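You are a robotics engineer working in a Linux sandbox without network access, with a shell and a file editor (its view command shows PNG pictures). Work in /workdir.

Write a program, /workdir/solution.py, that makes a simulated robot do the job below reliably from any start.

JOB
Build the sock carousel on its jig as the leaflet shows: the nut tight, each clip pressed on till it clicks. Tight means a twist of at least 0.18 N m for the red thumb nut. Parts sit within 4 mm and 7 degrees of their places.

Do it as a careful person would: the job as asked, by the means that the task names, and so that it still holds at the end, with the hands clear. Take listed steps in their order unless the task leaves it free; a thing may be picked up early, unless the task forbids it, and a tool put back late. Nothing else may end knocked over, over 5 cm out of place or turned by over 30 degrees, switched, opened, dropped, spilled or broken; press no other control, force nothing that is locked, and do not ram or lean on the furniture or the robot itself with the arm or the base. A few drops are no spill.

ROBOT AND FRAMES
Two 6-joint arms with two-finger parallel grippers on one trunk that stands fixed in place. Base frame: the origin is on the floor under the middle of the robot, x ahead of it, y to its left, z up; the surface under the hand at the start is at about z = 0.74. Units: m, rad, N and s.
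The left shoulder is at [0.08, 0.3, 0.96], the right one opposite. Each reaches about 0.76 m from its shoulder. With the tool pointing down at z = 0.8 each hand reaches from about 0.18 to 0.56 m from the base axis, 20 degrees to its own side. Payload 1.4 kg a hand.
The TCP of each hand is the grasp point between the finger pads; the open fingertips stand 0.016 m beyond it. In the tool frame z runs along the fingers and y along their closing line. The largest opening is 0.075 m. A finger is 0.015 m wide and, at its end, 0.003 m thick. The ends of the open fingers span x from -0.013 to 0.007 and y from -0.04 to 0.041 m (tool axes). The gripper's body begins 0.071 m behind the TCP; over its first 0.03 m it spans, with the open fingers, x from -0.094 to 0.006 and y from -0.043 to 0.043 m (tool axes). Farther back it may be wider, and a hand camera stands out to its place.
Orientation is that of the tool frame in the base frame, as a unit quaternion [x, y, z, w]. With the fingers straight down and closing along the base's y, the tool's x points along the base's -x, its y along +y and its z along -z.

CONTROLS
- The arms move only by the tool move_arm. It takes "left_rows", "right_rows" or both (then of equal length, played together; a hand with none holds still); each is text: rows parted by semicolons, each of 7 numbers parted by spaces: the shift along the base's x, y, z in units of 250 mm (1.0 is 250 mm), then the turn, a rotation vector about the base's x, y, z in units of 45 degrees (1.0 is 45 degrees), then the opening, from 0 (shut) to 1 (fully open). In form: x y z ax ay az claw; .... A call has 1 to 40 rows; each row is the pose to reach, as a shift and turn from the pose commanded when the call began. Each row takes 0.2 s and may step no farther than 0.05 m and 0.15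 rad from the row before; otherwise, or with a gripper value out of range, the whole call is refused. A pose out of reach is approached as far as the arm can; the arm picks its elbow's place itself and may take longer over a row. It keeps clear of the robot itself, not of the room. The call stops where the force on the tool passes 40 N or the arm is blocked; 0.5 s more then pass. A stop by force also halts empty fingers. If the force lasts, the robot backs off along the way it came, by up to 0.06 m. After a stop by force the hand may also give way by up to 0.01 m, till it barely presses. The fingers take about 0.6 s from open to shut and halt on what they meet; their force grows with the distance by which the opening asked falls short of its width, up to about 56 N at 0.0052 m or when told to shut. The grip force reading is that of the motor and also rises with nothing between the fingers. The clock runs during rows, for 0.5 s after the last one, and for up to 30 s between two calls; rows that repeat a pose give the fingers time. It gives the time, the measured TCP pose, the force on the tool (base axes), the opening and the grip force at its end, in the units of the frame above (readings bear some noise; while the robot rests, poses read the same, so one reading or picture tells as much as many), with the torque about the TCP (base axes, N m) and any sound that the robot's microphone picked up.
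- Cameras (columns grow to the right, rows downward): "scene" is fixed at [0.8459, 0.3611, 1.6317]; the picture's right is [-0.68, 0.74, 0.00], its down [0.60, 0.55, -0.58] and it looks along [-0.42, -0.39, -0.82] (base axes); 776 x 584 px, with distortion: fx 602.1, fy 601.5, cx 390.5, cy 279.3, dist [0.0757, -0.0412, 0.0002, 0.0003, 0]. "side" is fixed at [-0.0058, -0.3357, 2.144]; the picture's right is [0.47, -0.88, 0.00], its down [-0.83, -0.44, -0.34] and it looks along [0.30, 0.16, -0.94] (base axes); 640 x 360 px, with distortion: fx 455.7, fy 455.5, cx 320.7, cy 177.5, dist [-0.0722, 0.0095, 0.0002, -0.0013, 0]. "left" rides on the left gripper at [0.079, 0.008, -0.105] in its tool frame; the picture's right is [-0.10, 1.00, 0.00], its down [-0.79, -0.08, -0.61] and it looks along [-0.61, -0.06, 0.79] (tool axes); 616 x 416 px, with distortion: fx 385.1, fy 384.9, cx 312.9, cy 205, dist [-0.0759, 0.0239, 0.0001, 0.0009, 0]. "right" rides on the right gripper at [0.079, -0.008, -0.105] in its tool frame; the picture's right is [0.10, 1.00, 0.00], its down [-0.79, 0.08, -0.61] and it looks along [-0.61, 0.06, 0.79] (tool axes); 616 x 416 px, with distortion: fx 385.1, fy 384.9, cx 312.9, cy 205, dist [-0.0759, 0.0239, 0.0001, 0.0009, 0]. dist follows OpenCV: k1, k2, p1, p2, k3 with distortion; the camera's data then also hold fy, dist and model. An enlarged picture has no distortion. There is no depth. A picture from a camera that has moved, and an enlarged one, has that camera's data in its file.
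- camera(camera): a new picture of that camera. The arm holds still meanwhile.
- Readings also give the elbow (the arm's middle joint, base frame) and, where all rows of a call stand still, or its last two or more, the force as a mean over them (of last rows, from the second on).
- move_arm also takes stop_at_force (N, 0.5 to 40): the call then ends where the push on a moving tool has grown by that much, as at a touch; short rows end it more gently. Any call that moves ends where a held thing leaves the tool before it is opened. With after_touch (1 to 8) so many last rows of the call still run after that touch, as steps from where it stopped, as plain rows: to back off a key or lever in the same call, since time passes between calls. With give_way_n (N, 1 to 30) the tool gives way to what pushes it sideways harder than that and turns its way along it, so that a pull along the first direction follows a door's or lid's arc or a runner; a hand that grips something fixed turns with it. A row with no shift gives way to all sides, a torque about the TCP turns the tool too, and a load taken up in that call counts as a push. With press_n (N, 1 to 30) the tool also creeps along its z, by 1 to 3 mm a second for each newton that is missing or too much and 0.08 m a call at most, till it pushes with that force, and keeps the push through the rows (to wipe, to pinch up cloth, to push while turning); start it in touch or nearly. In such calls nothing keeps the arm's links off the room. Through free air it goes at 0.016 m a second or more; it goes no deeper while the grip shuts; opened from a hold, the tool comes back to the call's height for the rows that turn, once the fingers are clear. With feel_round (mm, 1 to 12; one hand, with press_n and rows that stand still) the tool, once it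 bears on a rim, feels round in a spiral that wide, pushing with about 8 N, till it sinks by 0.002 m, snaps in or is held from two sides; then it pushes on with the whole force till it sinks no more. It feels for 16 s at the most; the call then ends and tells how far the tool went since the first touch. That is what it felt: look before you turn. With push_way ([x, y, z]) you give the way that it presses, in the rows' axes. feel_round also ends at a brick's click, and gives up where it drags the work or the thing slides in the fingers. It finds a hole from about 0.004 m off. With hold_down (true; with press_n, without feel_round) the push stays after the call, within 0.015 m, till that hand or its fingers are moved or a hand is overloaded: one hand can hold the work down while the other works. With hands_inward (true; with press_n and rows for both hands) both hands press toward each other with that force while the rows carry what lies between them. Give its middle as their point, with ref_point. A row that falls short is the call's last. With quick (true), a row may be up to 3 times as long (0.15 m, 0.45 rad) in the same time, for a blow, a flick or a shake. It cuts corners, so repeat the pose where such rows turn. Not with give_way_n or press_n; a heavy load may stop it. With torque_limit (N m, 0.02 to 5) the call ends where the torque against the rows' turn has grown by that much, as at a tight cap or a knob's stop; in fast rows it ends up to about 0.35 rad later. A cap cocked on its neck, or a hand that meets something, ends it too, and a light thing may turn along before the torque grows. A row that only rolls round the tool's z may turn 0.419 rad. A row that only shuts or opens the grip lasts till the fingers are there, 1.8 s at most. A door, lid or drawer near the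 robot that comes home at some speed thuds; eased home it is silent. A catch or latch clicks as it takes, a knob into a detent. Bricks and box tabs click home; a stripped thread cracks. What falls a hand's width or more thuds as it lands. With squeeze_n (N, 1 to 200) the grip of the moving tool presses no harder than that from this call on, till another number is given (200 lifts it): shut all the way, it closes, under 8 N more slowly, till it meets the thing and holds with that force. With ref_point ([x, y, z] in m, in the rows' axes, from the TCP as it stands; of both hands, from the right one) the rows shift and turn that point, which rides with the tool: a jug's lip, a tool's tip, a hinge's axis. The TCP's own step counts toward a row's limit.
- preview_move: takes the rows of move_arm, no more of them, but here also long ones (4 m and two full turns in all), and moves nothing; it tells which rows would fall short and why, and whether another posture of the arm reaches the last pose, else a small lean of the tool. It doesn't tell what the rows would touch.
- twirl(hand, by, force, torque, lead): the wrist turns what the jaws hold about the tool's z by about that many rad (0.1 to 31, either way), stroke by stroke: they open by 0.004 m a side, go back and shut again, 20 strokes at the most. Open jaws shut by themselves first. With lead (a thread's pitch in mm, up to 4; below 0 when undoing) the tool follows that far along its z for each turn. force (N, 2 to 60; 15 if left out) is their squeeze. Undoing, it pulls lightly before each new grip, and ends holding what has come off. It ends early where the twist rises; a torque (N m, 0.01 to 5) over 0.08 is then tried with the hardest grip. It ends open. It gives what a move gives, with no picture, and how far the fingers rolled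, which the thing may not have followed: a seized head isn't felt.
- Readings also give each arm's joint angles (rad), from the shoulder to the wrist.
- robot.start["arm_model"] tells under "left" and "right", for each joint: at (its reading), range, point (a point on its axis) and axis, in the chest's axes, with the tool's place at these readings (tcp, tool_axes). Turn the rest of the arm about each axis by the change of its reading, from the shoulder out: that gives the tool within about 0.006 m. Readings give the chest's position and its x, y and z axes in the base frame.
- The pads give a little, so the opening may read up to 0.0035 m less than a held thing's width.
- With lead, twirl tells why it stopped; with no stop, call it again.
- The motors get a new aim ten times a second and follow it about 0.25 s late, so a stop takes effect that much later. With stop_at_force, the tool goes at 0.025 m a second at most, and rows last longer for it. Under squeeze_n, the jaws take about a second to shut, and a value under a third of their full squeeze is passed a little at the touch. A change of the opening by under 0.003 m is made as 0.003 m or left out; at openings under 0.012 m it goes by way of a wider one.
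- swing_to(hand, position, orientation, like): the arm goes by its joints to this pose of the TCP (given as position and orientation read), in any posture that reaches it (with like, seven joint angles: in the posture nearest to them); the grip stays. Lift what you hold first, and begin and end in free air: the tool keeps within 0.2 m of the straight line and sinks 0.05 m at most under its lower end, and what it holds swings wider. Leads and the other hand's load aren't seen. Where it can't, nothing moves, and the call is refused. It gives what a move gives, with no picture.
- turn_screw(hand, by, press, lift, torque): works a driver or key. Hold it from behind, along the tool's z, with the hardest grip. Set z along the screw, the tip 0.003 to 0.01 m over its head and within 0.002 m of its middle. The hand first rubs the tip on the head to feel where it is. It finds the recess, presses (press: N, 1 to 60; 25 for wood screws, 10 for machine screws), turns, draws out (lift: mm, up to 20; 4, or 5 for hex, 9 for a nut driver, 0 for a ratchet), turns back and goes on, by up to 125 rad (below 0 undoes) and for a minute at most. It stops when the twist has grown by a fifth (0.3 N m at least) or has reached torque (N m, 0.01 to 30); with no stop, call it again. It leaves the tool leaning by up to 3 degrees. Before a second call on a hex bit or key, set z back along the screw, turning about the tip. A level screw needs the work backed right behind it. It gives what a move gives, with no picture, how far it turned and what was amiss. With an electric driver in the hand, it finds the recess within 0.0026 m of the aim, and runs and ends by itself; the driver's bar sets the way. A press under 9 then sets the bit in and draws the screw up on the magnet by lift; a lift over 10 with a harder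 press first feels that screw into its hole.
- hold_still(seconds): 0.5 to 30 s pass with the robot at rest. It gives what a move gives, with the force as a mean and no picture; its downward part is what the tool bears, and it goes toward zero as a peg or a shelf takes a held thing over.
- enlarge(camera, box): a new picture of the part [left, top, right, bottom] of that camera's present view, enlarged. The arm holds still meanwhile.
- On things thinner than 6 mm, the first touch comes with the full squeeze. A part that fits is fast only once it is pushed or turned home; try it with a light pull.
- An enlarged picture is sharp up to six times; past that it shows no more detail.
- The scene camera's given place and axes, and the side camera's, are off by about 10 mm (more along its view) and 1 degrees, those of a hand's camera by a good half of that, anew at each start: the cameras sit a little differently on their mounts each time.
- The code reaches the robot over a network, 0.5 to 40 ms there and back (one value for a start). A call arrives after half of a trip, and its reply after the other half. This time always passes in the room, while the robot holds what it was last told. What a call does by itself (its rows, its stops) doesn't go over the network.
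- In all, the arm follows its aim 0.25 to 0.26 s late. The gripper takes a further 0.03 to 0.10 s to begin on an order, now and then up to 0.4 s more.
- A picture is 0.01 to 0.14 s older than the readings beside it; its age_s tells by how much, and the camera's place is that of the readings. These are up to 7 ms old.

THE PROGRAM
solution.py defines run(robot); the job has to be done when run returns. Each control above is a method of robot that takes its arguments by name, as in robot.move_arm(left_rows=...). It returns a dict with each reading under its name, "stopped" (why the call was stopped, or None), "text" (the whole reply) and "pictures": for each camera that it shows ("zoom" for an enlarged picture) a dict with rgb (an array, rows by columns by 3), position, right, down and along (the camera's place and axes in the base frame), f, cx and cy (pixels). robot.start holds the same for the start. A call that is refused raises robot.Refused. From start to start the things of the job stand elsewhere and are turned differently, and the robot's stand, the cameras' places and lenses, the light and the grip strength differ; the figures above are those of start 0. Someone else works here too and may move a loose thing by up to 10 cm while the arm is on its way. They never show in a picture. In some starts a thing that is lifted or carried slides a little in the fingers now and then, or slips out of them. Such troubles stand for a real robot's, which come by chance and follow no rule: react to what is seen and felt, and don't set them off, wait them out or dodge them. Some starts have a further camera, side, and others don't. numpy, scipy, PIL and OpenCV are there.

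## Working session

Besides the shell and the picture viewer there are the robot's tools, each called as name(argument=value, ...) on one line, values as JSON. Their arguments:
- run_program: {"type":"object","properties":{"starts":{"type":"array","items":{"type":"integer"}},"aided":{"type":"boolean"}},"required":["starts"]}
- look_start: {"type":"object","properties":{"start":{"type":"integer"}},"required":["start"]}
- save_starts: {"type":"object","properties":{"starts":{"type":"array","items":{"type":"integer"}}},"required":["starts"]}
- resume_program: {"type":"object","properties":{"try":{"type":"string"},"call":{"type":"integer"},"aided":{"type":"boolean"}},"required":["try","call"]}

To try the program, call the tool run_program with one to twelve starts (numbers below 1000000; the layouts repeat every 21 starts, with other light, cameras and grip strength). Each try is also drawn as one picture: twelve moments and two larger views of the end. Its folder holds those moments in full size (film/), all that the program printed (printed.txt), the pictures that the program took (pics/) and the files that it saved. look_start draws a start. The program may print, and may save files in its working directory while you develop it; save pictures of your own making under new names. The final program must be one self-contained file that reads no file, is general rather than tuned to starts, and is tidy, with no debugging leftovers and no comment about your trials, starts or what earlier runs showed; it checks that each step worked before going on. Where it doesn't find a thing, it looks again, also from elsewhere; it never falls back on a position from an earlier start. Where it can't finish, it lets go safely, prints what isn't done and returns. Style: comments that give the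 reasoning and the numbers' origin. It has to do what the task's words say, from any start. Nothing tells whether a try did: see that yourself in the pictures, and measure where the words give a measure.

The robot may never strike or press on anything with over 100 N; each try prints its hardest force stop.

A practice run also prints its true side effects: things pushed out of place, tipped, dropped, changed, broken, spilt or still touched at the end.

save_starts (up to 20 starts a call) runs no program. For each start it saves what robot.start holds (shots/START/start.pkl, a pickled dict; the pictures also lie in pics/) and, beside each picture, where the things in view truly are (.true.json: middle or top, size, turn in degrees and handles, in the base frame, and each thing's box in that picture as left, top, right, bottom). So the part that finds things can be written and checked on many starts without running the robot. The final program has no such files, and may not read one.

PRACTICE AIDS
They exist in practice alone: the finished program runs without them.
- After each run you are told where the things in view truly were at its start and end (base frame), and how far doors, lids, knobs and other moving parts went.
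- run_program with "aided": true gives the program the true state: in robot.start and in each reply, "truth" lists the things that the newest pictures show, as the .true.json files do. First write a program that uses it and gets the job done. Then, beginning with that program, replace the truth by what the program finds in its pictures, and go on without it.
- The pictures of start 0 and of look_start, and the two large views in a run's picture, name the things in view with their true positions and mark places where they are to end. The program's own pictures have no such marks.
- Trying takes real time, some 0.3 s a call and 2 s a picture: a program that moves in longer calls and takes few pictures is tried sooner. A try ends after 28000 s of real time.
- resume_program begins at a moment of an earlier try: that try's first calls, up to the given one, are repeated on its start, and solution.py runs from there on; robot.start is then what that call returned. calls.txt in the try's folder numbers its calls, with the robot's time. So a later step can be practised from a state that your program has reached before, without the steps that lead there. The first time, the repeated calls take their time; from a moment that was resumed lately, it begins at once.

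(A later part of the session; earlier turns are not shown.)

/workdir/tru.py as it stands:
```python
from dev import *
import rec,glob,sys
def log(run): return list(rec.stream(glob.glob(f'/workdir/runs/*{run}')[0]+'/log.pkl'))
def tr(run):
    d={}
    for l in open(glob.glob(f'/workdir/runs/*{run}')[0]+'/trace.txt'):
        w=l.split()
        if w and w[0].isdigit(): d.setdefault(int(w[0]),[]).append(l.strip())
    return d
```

View /workdir/v/a.png

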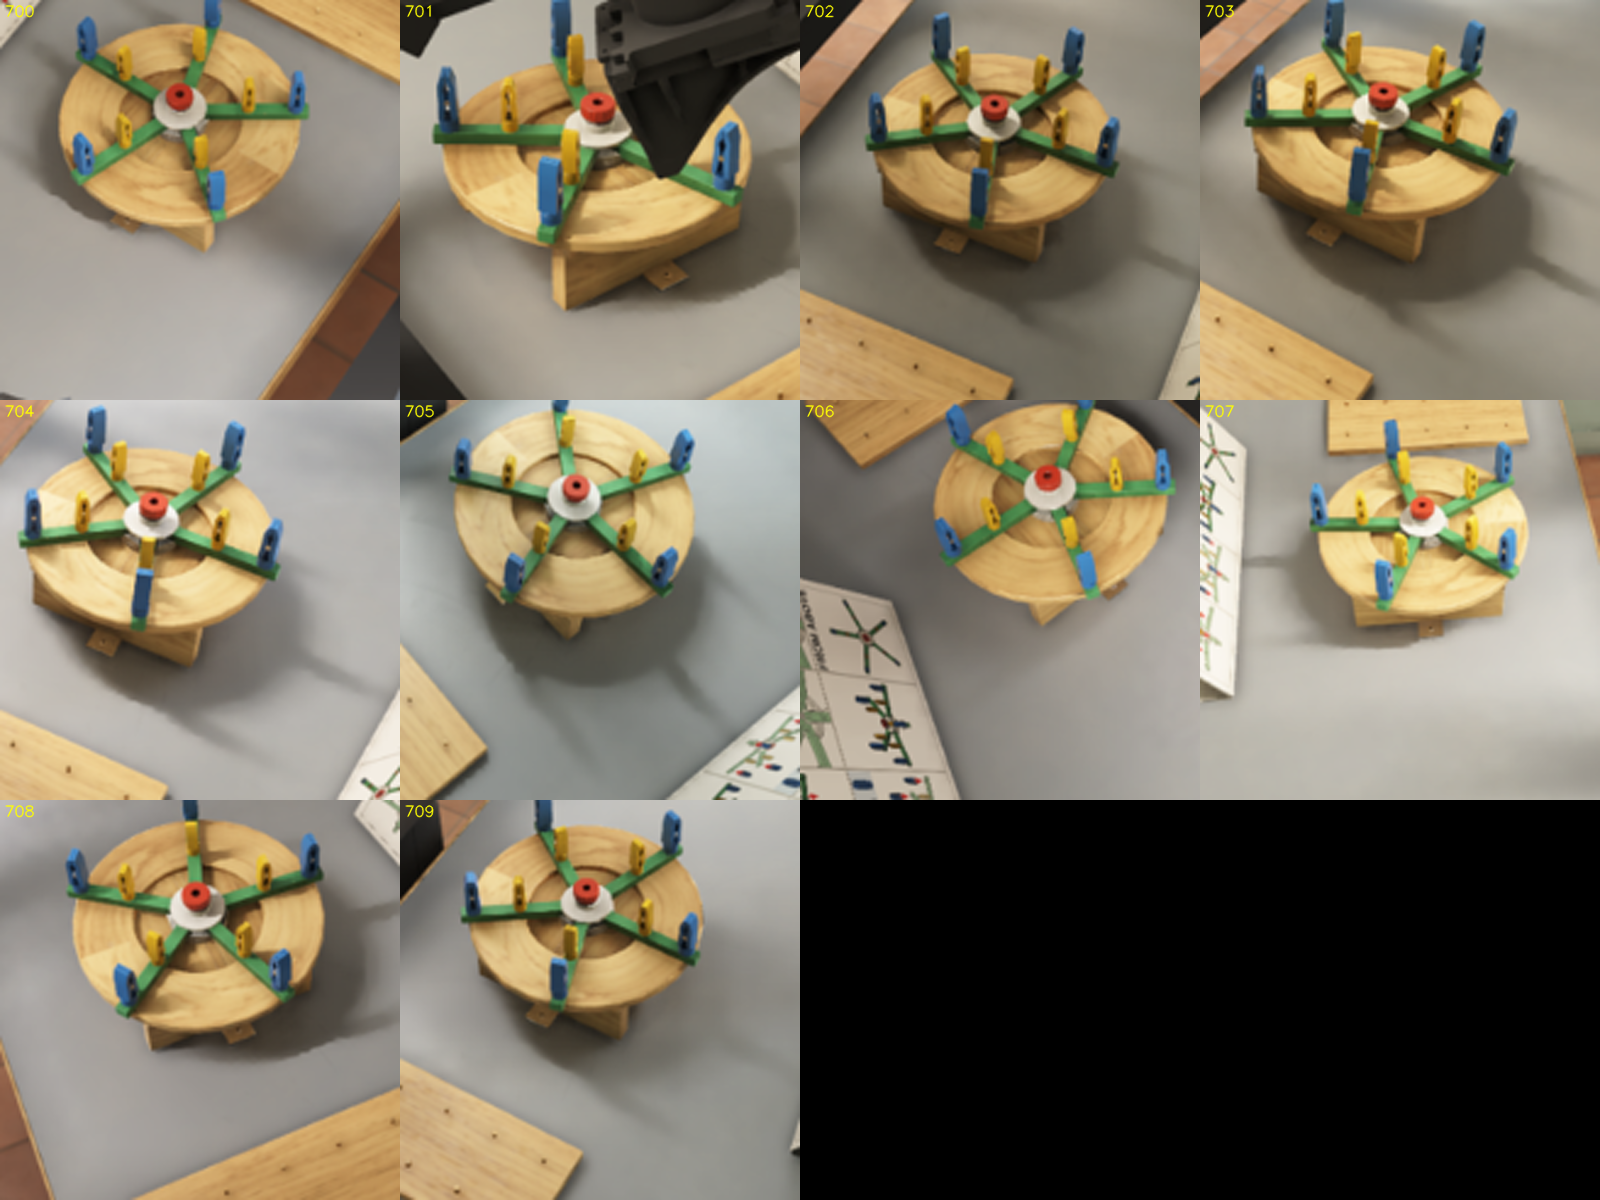

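```bash
cd /workdir; cat pm.py; ls runs/050_start701/pics | tail -12; ls -d runs/*_start* | awk -F'start' '$2%21==14'
```

```text
# python pm.py RUNDIR a b cols w [out]
from dev import *
import glob,os,sys
d,a,b,cols,w=sys.argv[1],*map(int,sys.argv[2:6])
f=[p for p in sorted(glob.glob(f'runs/{d}/pics/*.png'),key=lambda p:int(os.path.basename(p).split('_')[0])) if a<=int(os.path.basename(p).split('_')[0])<=b]
ims=[np.array(Image.open(p).convert('RGB')) for p in f]
ims=[cv2.resize(i,None,fx=min(w/i.shape[1],.72*w/i.shape[0]),fy=min(w/i.shape[1],.72*w/i.shape[0]),interpolation=cv2.INTER_AREA) for i in ims]
grid(ims,sys.argv[6] if len(sys.argv)>6 else 'v/a.png',cols,None,[os.path.basename(p)[:-4] for p in f]);print(len(f))
956_zoom.json
956_zoom.png
962_zoom.json
962_zoom.png
970_right.json
970_right.png
971_zoom.json
971_zoom.png
980_zoom.json
980_zoom.png
990_zoom.json
990_zoom.png
runs/025_start14
runs/026_start14
runs/029_start35
runs/037_start35
runs/038_start56
runs/039_start77
runs/046_start476
runs/050_start707
```

View /workdir/runs/050_start707/film.png

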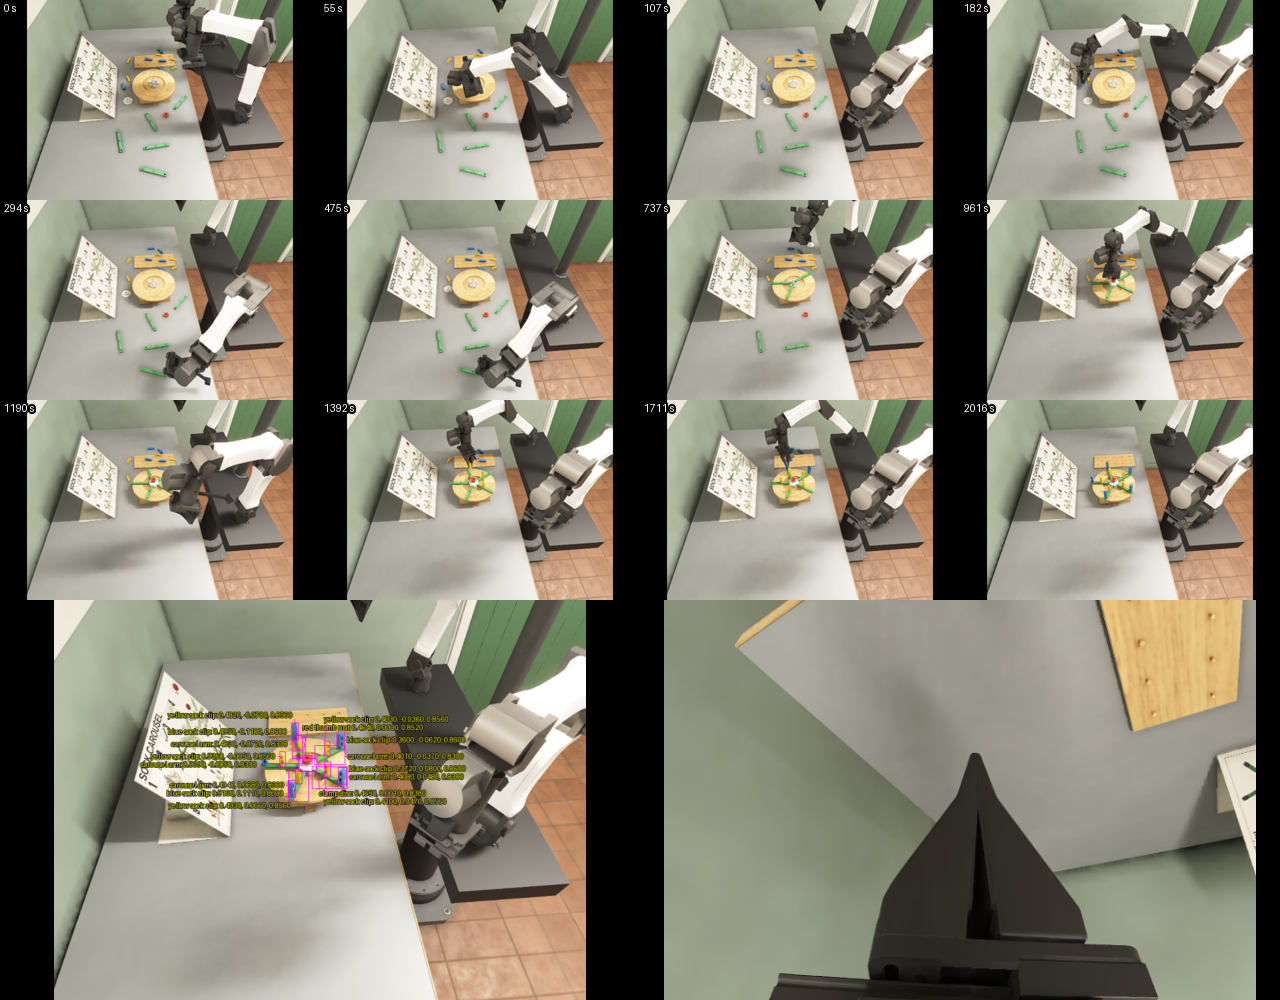

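```bash
cd /workdir && cat rel.py; grep -n -i -E "play|askew|def slots|def check_work|def straighten|def tighten|0\.18|torque" solution.py | head -70
```

```text
from tru import *
def state(truth):
    A=np.array([[*t['centre'][:2],t['yaw']*DEG] for t in truth[:5]])
    P=A[:,:2]-.0535*np.c_[np.cos(A[:,2]),np.sin(A[:,2])];c=P.mean(0);ang=np.arctan2(*(P-c).T[::-1])
    d=wrap(ang-A[:,2]);rel=wrap(A[:,2]-A[0,2],72*DEG);rel-=rel.mean()
    return np.r_[-d.mean()/DEG+rel/DEG, wrap((A[0,2]-rel[0]+d.mean()),72*DEG)/DEG,np.linalg.norm(P-c,axis=1).mean()/MM]
if __name__=='__main__':
  for s in sys.argv[1:]:
    L=log(s);T=tr(s);f=lambda w:next((n for n in sorted(T) for l in T[n] if w in l),None)
    a,b,c=f('x clamp disc'),f('x thumb nut'),f('5 x yellow')
    if not c: continue
    m=lambda i,j:np.mean([state(x[3]['truth']) for x in L[i:j]],0).round(1)
    hub=[state(x[3]['truth'])[5] for x in L[c:]]
    print(s,'before',m(a,b),'\n      after',m(c,c+250),'end',m(-150,None)[:5],'hub range',np.percentile(hub,[1,99]).round(1))
475:    """The joints' torques from the arm's own weight, with masses guessed from its size."""
971:        self.force, self.torque = np.array(reply[self.name + "_wrist_force"]), np.array(reply[self.name + "_torque"])
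1002:    def play(self, steps, **options):
1003:        """Plays rows; a step is a shift and a turn from the pose commanded so far."""
1016:        return self.play([step * min(k / count, 1) for k in range(1, count + rest + 1)], **options)
1058:            if self.play(steps)["stopped"]:
1067:        return self.play([gap(reads[0], read) for read in reads[1:] + reads[-1:] * rest], **options)
1071:        return self.play([np.zeros(6)], **options)
1779:    close; they differ where the fingers come askew and square the part between them."""
1788:                askew = pose(centre) @ turn(Z, swivel) @ turn(along, tilt) @ pose(-centre)
1789:                # Coming askew, a 15 mm wide finger has to pass a corner of the part.
1791:                up = askew[:3, :3] @ Z
1795:                    before = askew @ tool
1807:                                                  swivel=swivel, tilt=tilt, rough=rough, squared=back @ askew @ place,
2095:def likeliest(doubt, levels, misses, play):
2106:        belief *= 1 - 0.8 * 0.94 ** age * np.exp(-((spots - miss) ** 2).sum(axis=1) / (2 * play ** 2))
2107:    return spots[cv2.GaussianBlur(belief.reshape(49, 49), (0, 0), 1.25 * play / (0.25 * MM)).argmax()], level
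2303:        """The hub has about 2 mm and 4 degrees of play each way in the jig, and every tap moves it. This
2326:        seen = counts @ scores[:len(counts)] > 0.18 * counts.sum() + 5
2328:        # What would take the hub beyond its play is put down to the picture.
2368:            hand.play([over * [0, 0, 1, 0, 0, 0] if levels else over / 2, over, step, step])
2581:    def slots(self):
2582:        """The arms' places. Tightening the nut will turn the hub under them to the end of its play,
2615:            # The hub has about 2 mm of play in the jig, and the hole 0.7 mm on its pin.
2692:        self.roll(hand, hand.tool @ hand.grip, inv(hand.grip), 0, -FIRST_STROKE, torque_limit=0.3)
2715:        """One stroke. Returns the angle reached, and whether the nut is tight: the torque reading holds
2719:        stopped = self.roll(hand, nut, grasp, 0, -stroke, 2.5 * MM, torque_limit=0.2)["stopped"]
2721:        idle += [] if stopped else [hand.torque[2]]
2727:            twists.append(hand.torque[2] - np.median(idle))
2732:    def tighten_nut(self):
2840:    def askew(self):
2849:    def straighten(self, arm, way, overrun):
2851:        which first gives way to the end of its play. overrun is the angle that is allowed for all else that gives."""
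2883:    def check_work(self):
2887:            angles = self.askew()
```

```bash
cd /workdir && sed -n '/def slots/,/^    def /p' solution.py; sed -n '2645,2900p' solution.py
```

```text
    def slots(self):
        """The arms' places. Tightening the nut will turn the hub under them to the end of its play,
        so they are laid at that angle from the start."""
        axes = self.hub if self.tight else self.jig @ turn(Z, HUB_STOP)
        return [pose(apply(self.hub @ turn(Z, k * SLOT_TURN), PIN_RADIUS * MM * X), (axes @ turn(Z, k * SLOT_TURN))[:3, :3]) for k in range(5)]

    def choose_arm(self):
        Also returns the lift that was commanded."""
        ring = apply(self.fitted(DISC)[0].place, np.vstack([circle(r, 4, n=90) for r in np.arange(23, 33, 0.5)]))
        box = hand.frame(ring, 3 * MM)
        before, start, raised = hand.look(box), hand.tool, np.zeros(6)
        seen, ray = apply(inv(before.pose), ring), unit(ring.mean(axis=0) - before.pose[:3, 3])
        shown = before.inside(before.pixels(seen), 20)
        for shape, place, _ in self.blockers(before, self.fitted(ARM) + self.fitted(DISC)):
            shown &= ~shape.hides(inv(place)[:3, 3], apply(inv(place), seen), 3 * MM)
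        # Going away from the camera's side as well adds to what the picture shows of the lift.
        step = np.r_[unit(ray * [1, 1, 0]) * 0.7 * MM, 0, 0, 0] + lift(2 * MM)
        for k in range(6):
            moved = gap(start, hand.tool)[:3]
            if moved[2] > 2.5 * MM and norm(np.cross(moved, ray)) > 1.2 * MM:
                break
            hand.slide(step + lift(lag * (k == 0)), 5 * MM)
            raised += step + lift(lag * (k == 0))
        after, tones = hand.look(box), sample(before.tones, before.pixels(seen[shown])[:, None])
        follows, stays = (np.abs(sample(after.tones, view.project(ring[shown])[:, None]) - tones).mean() for view in (before, after))
        return follows < stays, raised

    def start_nut(self, plan):
        """Sets the nut on the stud, at one spot after another, till its thread catches."""
        hand = plan.hand
        # From this height the camera, 28 degrees off the fingers, sees the stud's top under the nut.
        height = 17 * MM / np.tan(28 * DEG - plan.grasp.lean) - 6 * MM
        self.go(hand, shift(z=height + 9 * MM) @ plan.goal @ inv(hand.grip))
        for _ in range(3):
            goal, doubt = self.aim(plan, 0.0, height)
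            levels, misses = [], []
            for _ in range(4):
                spot, level = likeliest(doubt, levels, misses, 1.1 * MM)
                hand.settle(pose((*spot, level + 5 * MM)) @ goal @ inv(hand.grip), 0.8 * MM, 0.01, 3)
                lag = self.touch_down(hand, shift(z=level) @ goal, 5 * MM)
                landed = gap(goal, hand.tool @ hand.grip)
                caught, raised = self.caught(hand, lag)
                if caught:
                    return hand.slide(-raised, 5 * MM)
                levels.append(landed[2])
                misses.append(landed[:2])
            hand.slide(lift(10 * MM))
        raise Trouble("the nut doesn't go on")

    def fit_nut(self):
        """Gets the nut's thread started."""
        plan = self.fetch(NUT, lambda: self.plan_for(self.loose(NUT)[0], self.on_stud(STUD_TOP)))
        hand = plan.hand
        self.start_nut(plan)
        self.roll(hand, hand.tool @ hand.grip, inv(hand.grip), 0, -FIRST_STROKE, torque_limit=0.3)
        self.finish(plan, 5 * MM)
        self.turned = FIRST_STROKE

    def choose_stroke(self, nut):
        """The hand, the grasp and the angle with which the nut is turned most easily. Leaning the
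        fingers lengthens the stroke where the jig is near the end of an arm's reach."""
        step, options = 5 * DEG, []
        for hand, lean in ((hand, lean * DEG) for hand in self.hands.values() for lean in range(-24, 25, 12)):
            # The nut's wheel lies in the middle of the pads, 2.5 mm behind the usual point.
            grasp = pose(11 * MM * Z, rot(Y * lean) @ DOWN) @ pose(2.5 * MM * X - PAD)
            tools = np.array([nut @ turn(Z, -k * step) @ grasp for k in range(72)])
            efforts, entries = self.effort(hand, tools), self.effort(hand, backed(tools, HOVER))
            for count in range(10, 41, 6):
                worst = np.max([np.roll(efforts, -k) for k in range(count + 1)], axis=0) + 0.3 * entries
                first = worst.argmin()
                options.append((worst[first] + 0.25 * (40 / count - 1) + 2 * lean ** 2, hand, np.roll(tools, -first, axis=0)[:count + 1]))
        for cost, hand, tools in sorted(options, key=lambda option: option[0]):
            if np.isfinite(cost) and self.room_for(hand, tools[::3], hand_balls(hand.name, 42 * MM), self.obstacles(self.fitted(NUT))) > 0:
                return hand, inv(nut) @ tools[0], (len(tools) - 1) * step
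        raise Trouble("the nut can't be turned from anywhere")

    def turn_nut(self, hand, nut, grasp, stroke, idle):
        """One stroke. Returns the angle reached, and whether the nut is tight: the torque reading holds
        the joints' friction, which the free strokes show (idle); beyond that it gets 0.28 N m, half as
        much again as is asked."""
        # The hand bears down a little, so as not to lift the hub.
        stopped = self.roll(hand, nut, grasp, 0, -stroke, 2.5 * MM, torque_limit=0.2)["stopped"]
        angle = gap(nut @ turn(Z, -stroke / 2) @ grasp, hand.tool)[5] - stroke / 2
        idle += [] if stopped else [hand.torque[2]]
        twists = []
        # Once the nut is seated, the twist grows by about 0.03 N m with each of these steps.
        while stopped and angle > -stroke - 10 * DEG and hand.width > 22 * MM and (len(twists) < 4 or max(twists[-3:]) > 0.1):
            self.roll(hand, nut, grasp, angle, angle - 3.5 * DEG, 0.2 * MM, rest=2)
            angle -= 3.5 * DEG
            twists.append(hand.torque[2] - np.median(idle))
            if np.sum(np.array(twists) > 0.28) == 2:
                return angle, True
        return angle, False

    def tighten_nut(self):
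        """Turns the nut down, stroke by stroke: about six turns, over 7.5 mm."""
        (nut,), seated = self.fitted(NUT), HEAD_TOP * MM + DISC.high[2]

        def sunk(place):
            return pose((*place[:2, 3], JIG_TOP + seated + 7.5 * MM * max(1 - self.turned / (13 * np.pi), 0)), place[:3, :3])

        nut.place = sunk(nut.place)
        hand, grasp, stroke = self.choose_stroke(nut.place)
        self.attempt = hand, nut.place @ grasp
        self.reopen(hand, 42 * MM)
        self.go(hand, backed(nut.place @ grasp, HOVER))
        view = hand.zoom(apply(nut.place, NUT.shape.corners), 30 * MM)
        _, error, _ = self.follow_hub(view, nut.middle)
        if self.colour_share(view, NUT, pose(error) @ nut.place)[1] < 0.2:
            self.parts.remove(nut)
            self.last_seen = nut.middle
            raise Trouble("the nut has come off")
        angle, idle, tight = 0.0, [0.06], False
        while not tight and self.turned < 20 * np.pi:
            here = pose(error) @ sunk(nut.place)
            if angle:
                self.roll(hand, here, grasp, angle, 0)
            hand.settle(here @ grasp, 1 * MM, 0.015, 3)
            hand.open(0)
            # Its knurled wheel measures 25 to 27 mm.
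            gripped = 22 * MM < hand.width < 30 * MM
            angle, tight = self.turn_nut(hand, here, grasp, stroke, idle) if gripped else (0.0, False)
            self.turned -= angle
            hand.open(42 * MM)
            if not gripped:
                break
        hand.slide(hand.step_to(backed(hand.tool, HOVER)), 0.015)
        if not tight or self.turned < 9 * np.pi:
            raise Trouble("the nut doesn't run down to the disc")
        nut.place, self.hub, self.tight = sunk(nut.place), pose(self.hub[:3, 3], self.jig[:3, :3]) @ turn(Z, HUB_STOP), True

    # ------------------------------------------------------------ the clips

    def pegs(self, kind):
        """The places of the clips of one kind, on the arms as these sit."""
        along = INNER_PEG if kind is YELLOW else OUTER_PEG
        return [arm.place @ shift(along * MM, 0, ARM_TOP * MM) for arm in self.fitted(ARM)]

    def plan_clip(self, clip, goals):
        """A lying clip is first stood up on the jig's rim, so that it can be pressed on from above.
        One that lies too awkwardly for that is first moved on the table."""
        if clip.kind.stands(clip.place):
            return self.plan(clip, clip.place, goals) or self.plan_via(clip, self.rim_stops(clip), goals)
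        plan = self.plan_via(clip, self.rim_stops(clip), goals)
        return plan if plan and plan.cost < 2 else cheapest([plan, self.plan_aside(clip, self.rim_stops(clip))], 0)

    def choose_clip(self, kind):
        """Clips near the jig go first, since each one that is fitted leaves less room there."""
        goals = [peg @ turn(Z, a) for peg in self.vacant(kind, self.pegs(kind)) for a in (0, np.pi)]
        clips = sorted(self.loose(kind), key=lambda clip: (not kind.stands(clip.place), clip is not self.last_laid, norm(clip.middle - self.jig[:3, 3])))
        return cheapest((self.plan_clip(clip, goals) for clip in clips), 4.0)

    def over_peg(self, plan):
        """Whether the clip has sunk onto its peg, rather than beside it, where a push would turn the arm."""
        hand, top = plan.hand, plan.goal[:3, 3]
        motion, error, seen = self.follow_hub(hand.zoom(np.array([top, apply(hand.tool, PAD)]), 35 * MM), top)
        plan.goal = self.ridden(motion, plan.goal)
        off = gap(pose(error) @ plan.goal, hand.tool @ hand.grip)
        # Beside the peg the socket is 9 mm off or more; on it, it stops 2.5 mm above the arm.
        return off[2] > -3.5 * MM and (norm(off[:2]) < 6 * MM or not seen)

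    def press(self, plan):
        """Pushes the held clip down till it clicks, square to its arm, and eases off again. That takes
        about 15 N; from about 30 N on the clip would slide in the fingers."""
        hand = plan.hand
        start, idle = pose((hand.tool @ hand.grip)[:3, 3], plan.goal[:3, :3]), hand.force[2]
        # How far the command lies from where it would hold the clip at the start in free air.
        total = gap(start, hand.tool @ hand.grip)
        with contextlib.suppress(Trouble):
            # Stretched out, the arm gives up to 5 mm for each newton.
            while "snap" not in hand.heard and hand.force[2] - idle < 25 and total[2] > -120 * MM:
                # It also leans and drifts under the push; that is made up for step by step.
                step = gap(hand.tool @ hand.grip, start) * [0.6, 0.6, 0, 0.6, 0.6, 0.6] + lift(-6 * MM)
                total += step
                stopped = hand.slide(step, rest=1)["stopped"]
                if stopped:
                    return
        hand.slide(lift(gap(start, hand.tool @ hand.grip)[2]) - total, 0.015)

    def fit_clip(self, kind):
        plan = self.fetch(kind, lambda: self.choose_clip(kind))
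        plan.hand.heard = ""
        for _ in range(3):
            # The peg shows under the socket from 18 mm up. The clip meets it 9.5 mm above its place,
            # and slides on freely by about 6.3 mm.
            lag = self.seat(plan, 9.5 * MM, 6.3 * MM, 18 * MM)
            if self.over_peg(plan):
                self.press(plan)
            if "snap" in plan.hand.heard:
                return self.finish(plan, lag)
            plan.hand.slide(lift(lag + 25 * MM), 0.01)
        raise Trouble(f"the {kind.name} doesn't click")

    # ------------------------------------------------------------ checking the work

    def move_arm_to(self, arm, place):
        """Notes an arm's new place, and so that of its clips."""
        for clip in self.fitted(YELLOW) + self.fitted(BLUE):
            if arm.solids()[0].distance(clip.place[:3, 3]) < 3 * MM:
                clip.place = place @ inv(arm.place) @ clip.place
        arm.place = place

    def askew(self):
        """Measures by what angle each clamped arm is out of line. The disc hides the hub, so the arms' median stands for it."""
        for arm, view in self.views_of(self.fitted(ARM)):
            slot, place = self.swung(view, arm)
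            self.move_arm_to(arm, place)
        angles = np.array([wrap(gap(self.hub, arm.place)[5], SLOT_TURN) for arm in self.fitted(ARM)])
        self.hub = self.hub @ turn(Z, np.median(angles))
        return angles - np.median(angles)

    def straighten(self, arm, way, overrun):
        """Pushes an arm round its pin (way is 1 for anticlockwise, or -1) till it is in line with the hub,
        which first gives way to the end of its play. overrun is the angle that is allowed for all else that gives."""
        across = way * arm.place[:3, 1]
        slot = min((self.jig @ turn(Z, k * SLOT_TURN - way * HUB_STOP) @ shift(PIN_RADIUS * MM) for k in range(5)),
                   key=lambda slot: norm(slot[:3, 3] - arm.place[:3, 3]))
        # The longest lever is between the two clips, 0.4 of the way from the arm's middle to its end.
        hand = self.begin_push(self.plan_shove(arm, hand, np.array([[*across, 3 * MM, 0]]), (12 * MM, 20 * MM), (-0.3, 0.4, 0.5))
                               for hand in self.hands.values()).hand
        start, idle, total, lag = hand.tool, hand.force, np.zeros(6), 0.0
        # Sideways, the hand stays 3 mm behind its command for each newton.
        while lag < 60 * MM and (idle - hand.force) @ across < 18:
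            tips = apply(inv(slot @ turn(Z, way * overrun)) @ hand.tool, hand.balls()[:, :3])
            tips = tips[tips[:, 2] < ARM_TOP * MM]
            # Fingertips that ride up would slip over the bar.
            left = -ARM.high[1] - (way * tips[:, 1]).max() if (tips[:, 2] < 7.5 * MM).any() else 0.0
            if left < 0.5 * MM:
                break
            step = 0.7 * gap(hand.tool, start)
            step[:3] += across * (np.clip(left, 2 * MM, 7 * MM) - step[:3] @ across)
            hand.slide(step, 4 * MM)
            total += step
            lag = (total - gap(start, hand.tool))[:3] @ across
        self.move_arm_to(arm, slot)
        hand.slide(gap(start, hand.tool) - total - np.r_[across * 8 * MM, 0, 0, 0], 0.01)
        hand.settle(backed(hand.tool, HOVER), 5 * MM, 0.015, 2)

    def shows(self, view, clip):
        """Whether a picture shows a clip on its peg: by its colour or, in deep shadow, by its edges."""
        place, score = self.fit_part(view, clip.kind, clip.place, [2 * MM, 2 * MM, 0.5 * MM, 1 * DEG, 1 * DEG, 4 * DEG],
                                     view.reaches(clip.middle, (2.5, 2, 1.5)), [clip])
        _, colour = self.colour_share(view, clip.kind, place)
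        return colour > 0.35 or score > 0.35

    def check_work(self):
        """Looks the carousel over: puts right any arm that a push has turned, and notes any clip that has come off."""
        overruns = {}
        for pushes_left in range(5, -1, -1):
            angles = self.askew()
            k = np.abs(angles).argmax()
            self.skew = abs(angles[k])
            if self.skew < 3 * DEG or not pushes_left:
                break
            # Hub and hand give by about 3 degrees' worth. Where a push has fallen short, the next one goes that much farther.
            push = k, -np.sign(angles[k])
            overruns[push] = overruns[push] + 0.8 * abs(angles[k]) if push in overruns else 3 * DEG
            with contextlib.suppress(Trouble):
                self.straighten(self.fitted(ARM)[k], push[1], overruns[push])
        missing = self.fitted(YELLOW) + self.fitted(BLUE)
        for _ in range(2):
            missing = [clip for clip, view in self.views_of(missing) if not self.shows(view, clip)]
        for clip in missing:
```

```bash
cd /workdir && OMP_NUM_THREADS=1 python pm.py 050_start701 930 2000 4 400 v/b.png
```

```text
44
```

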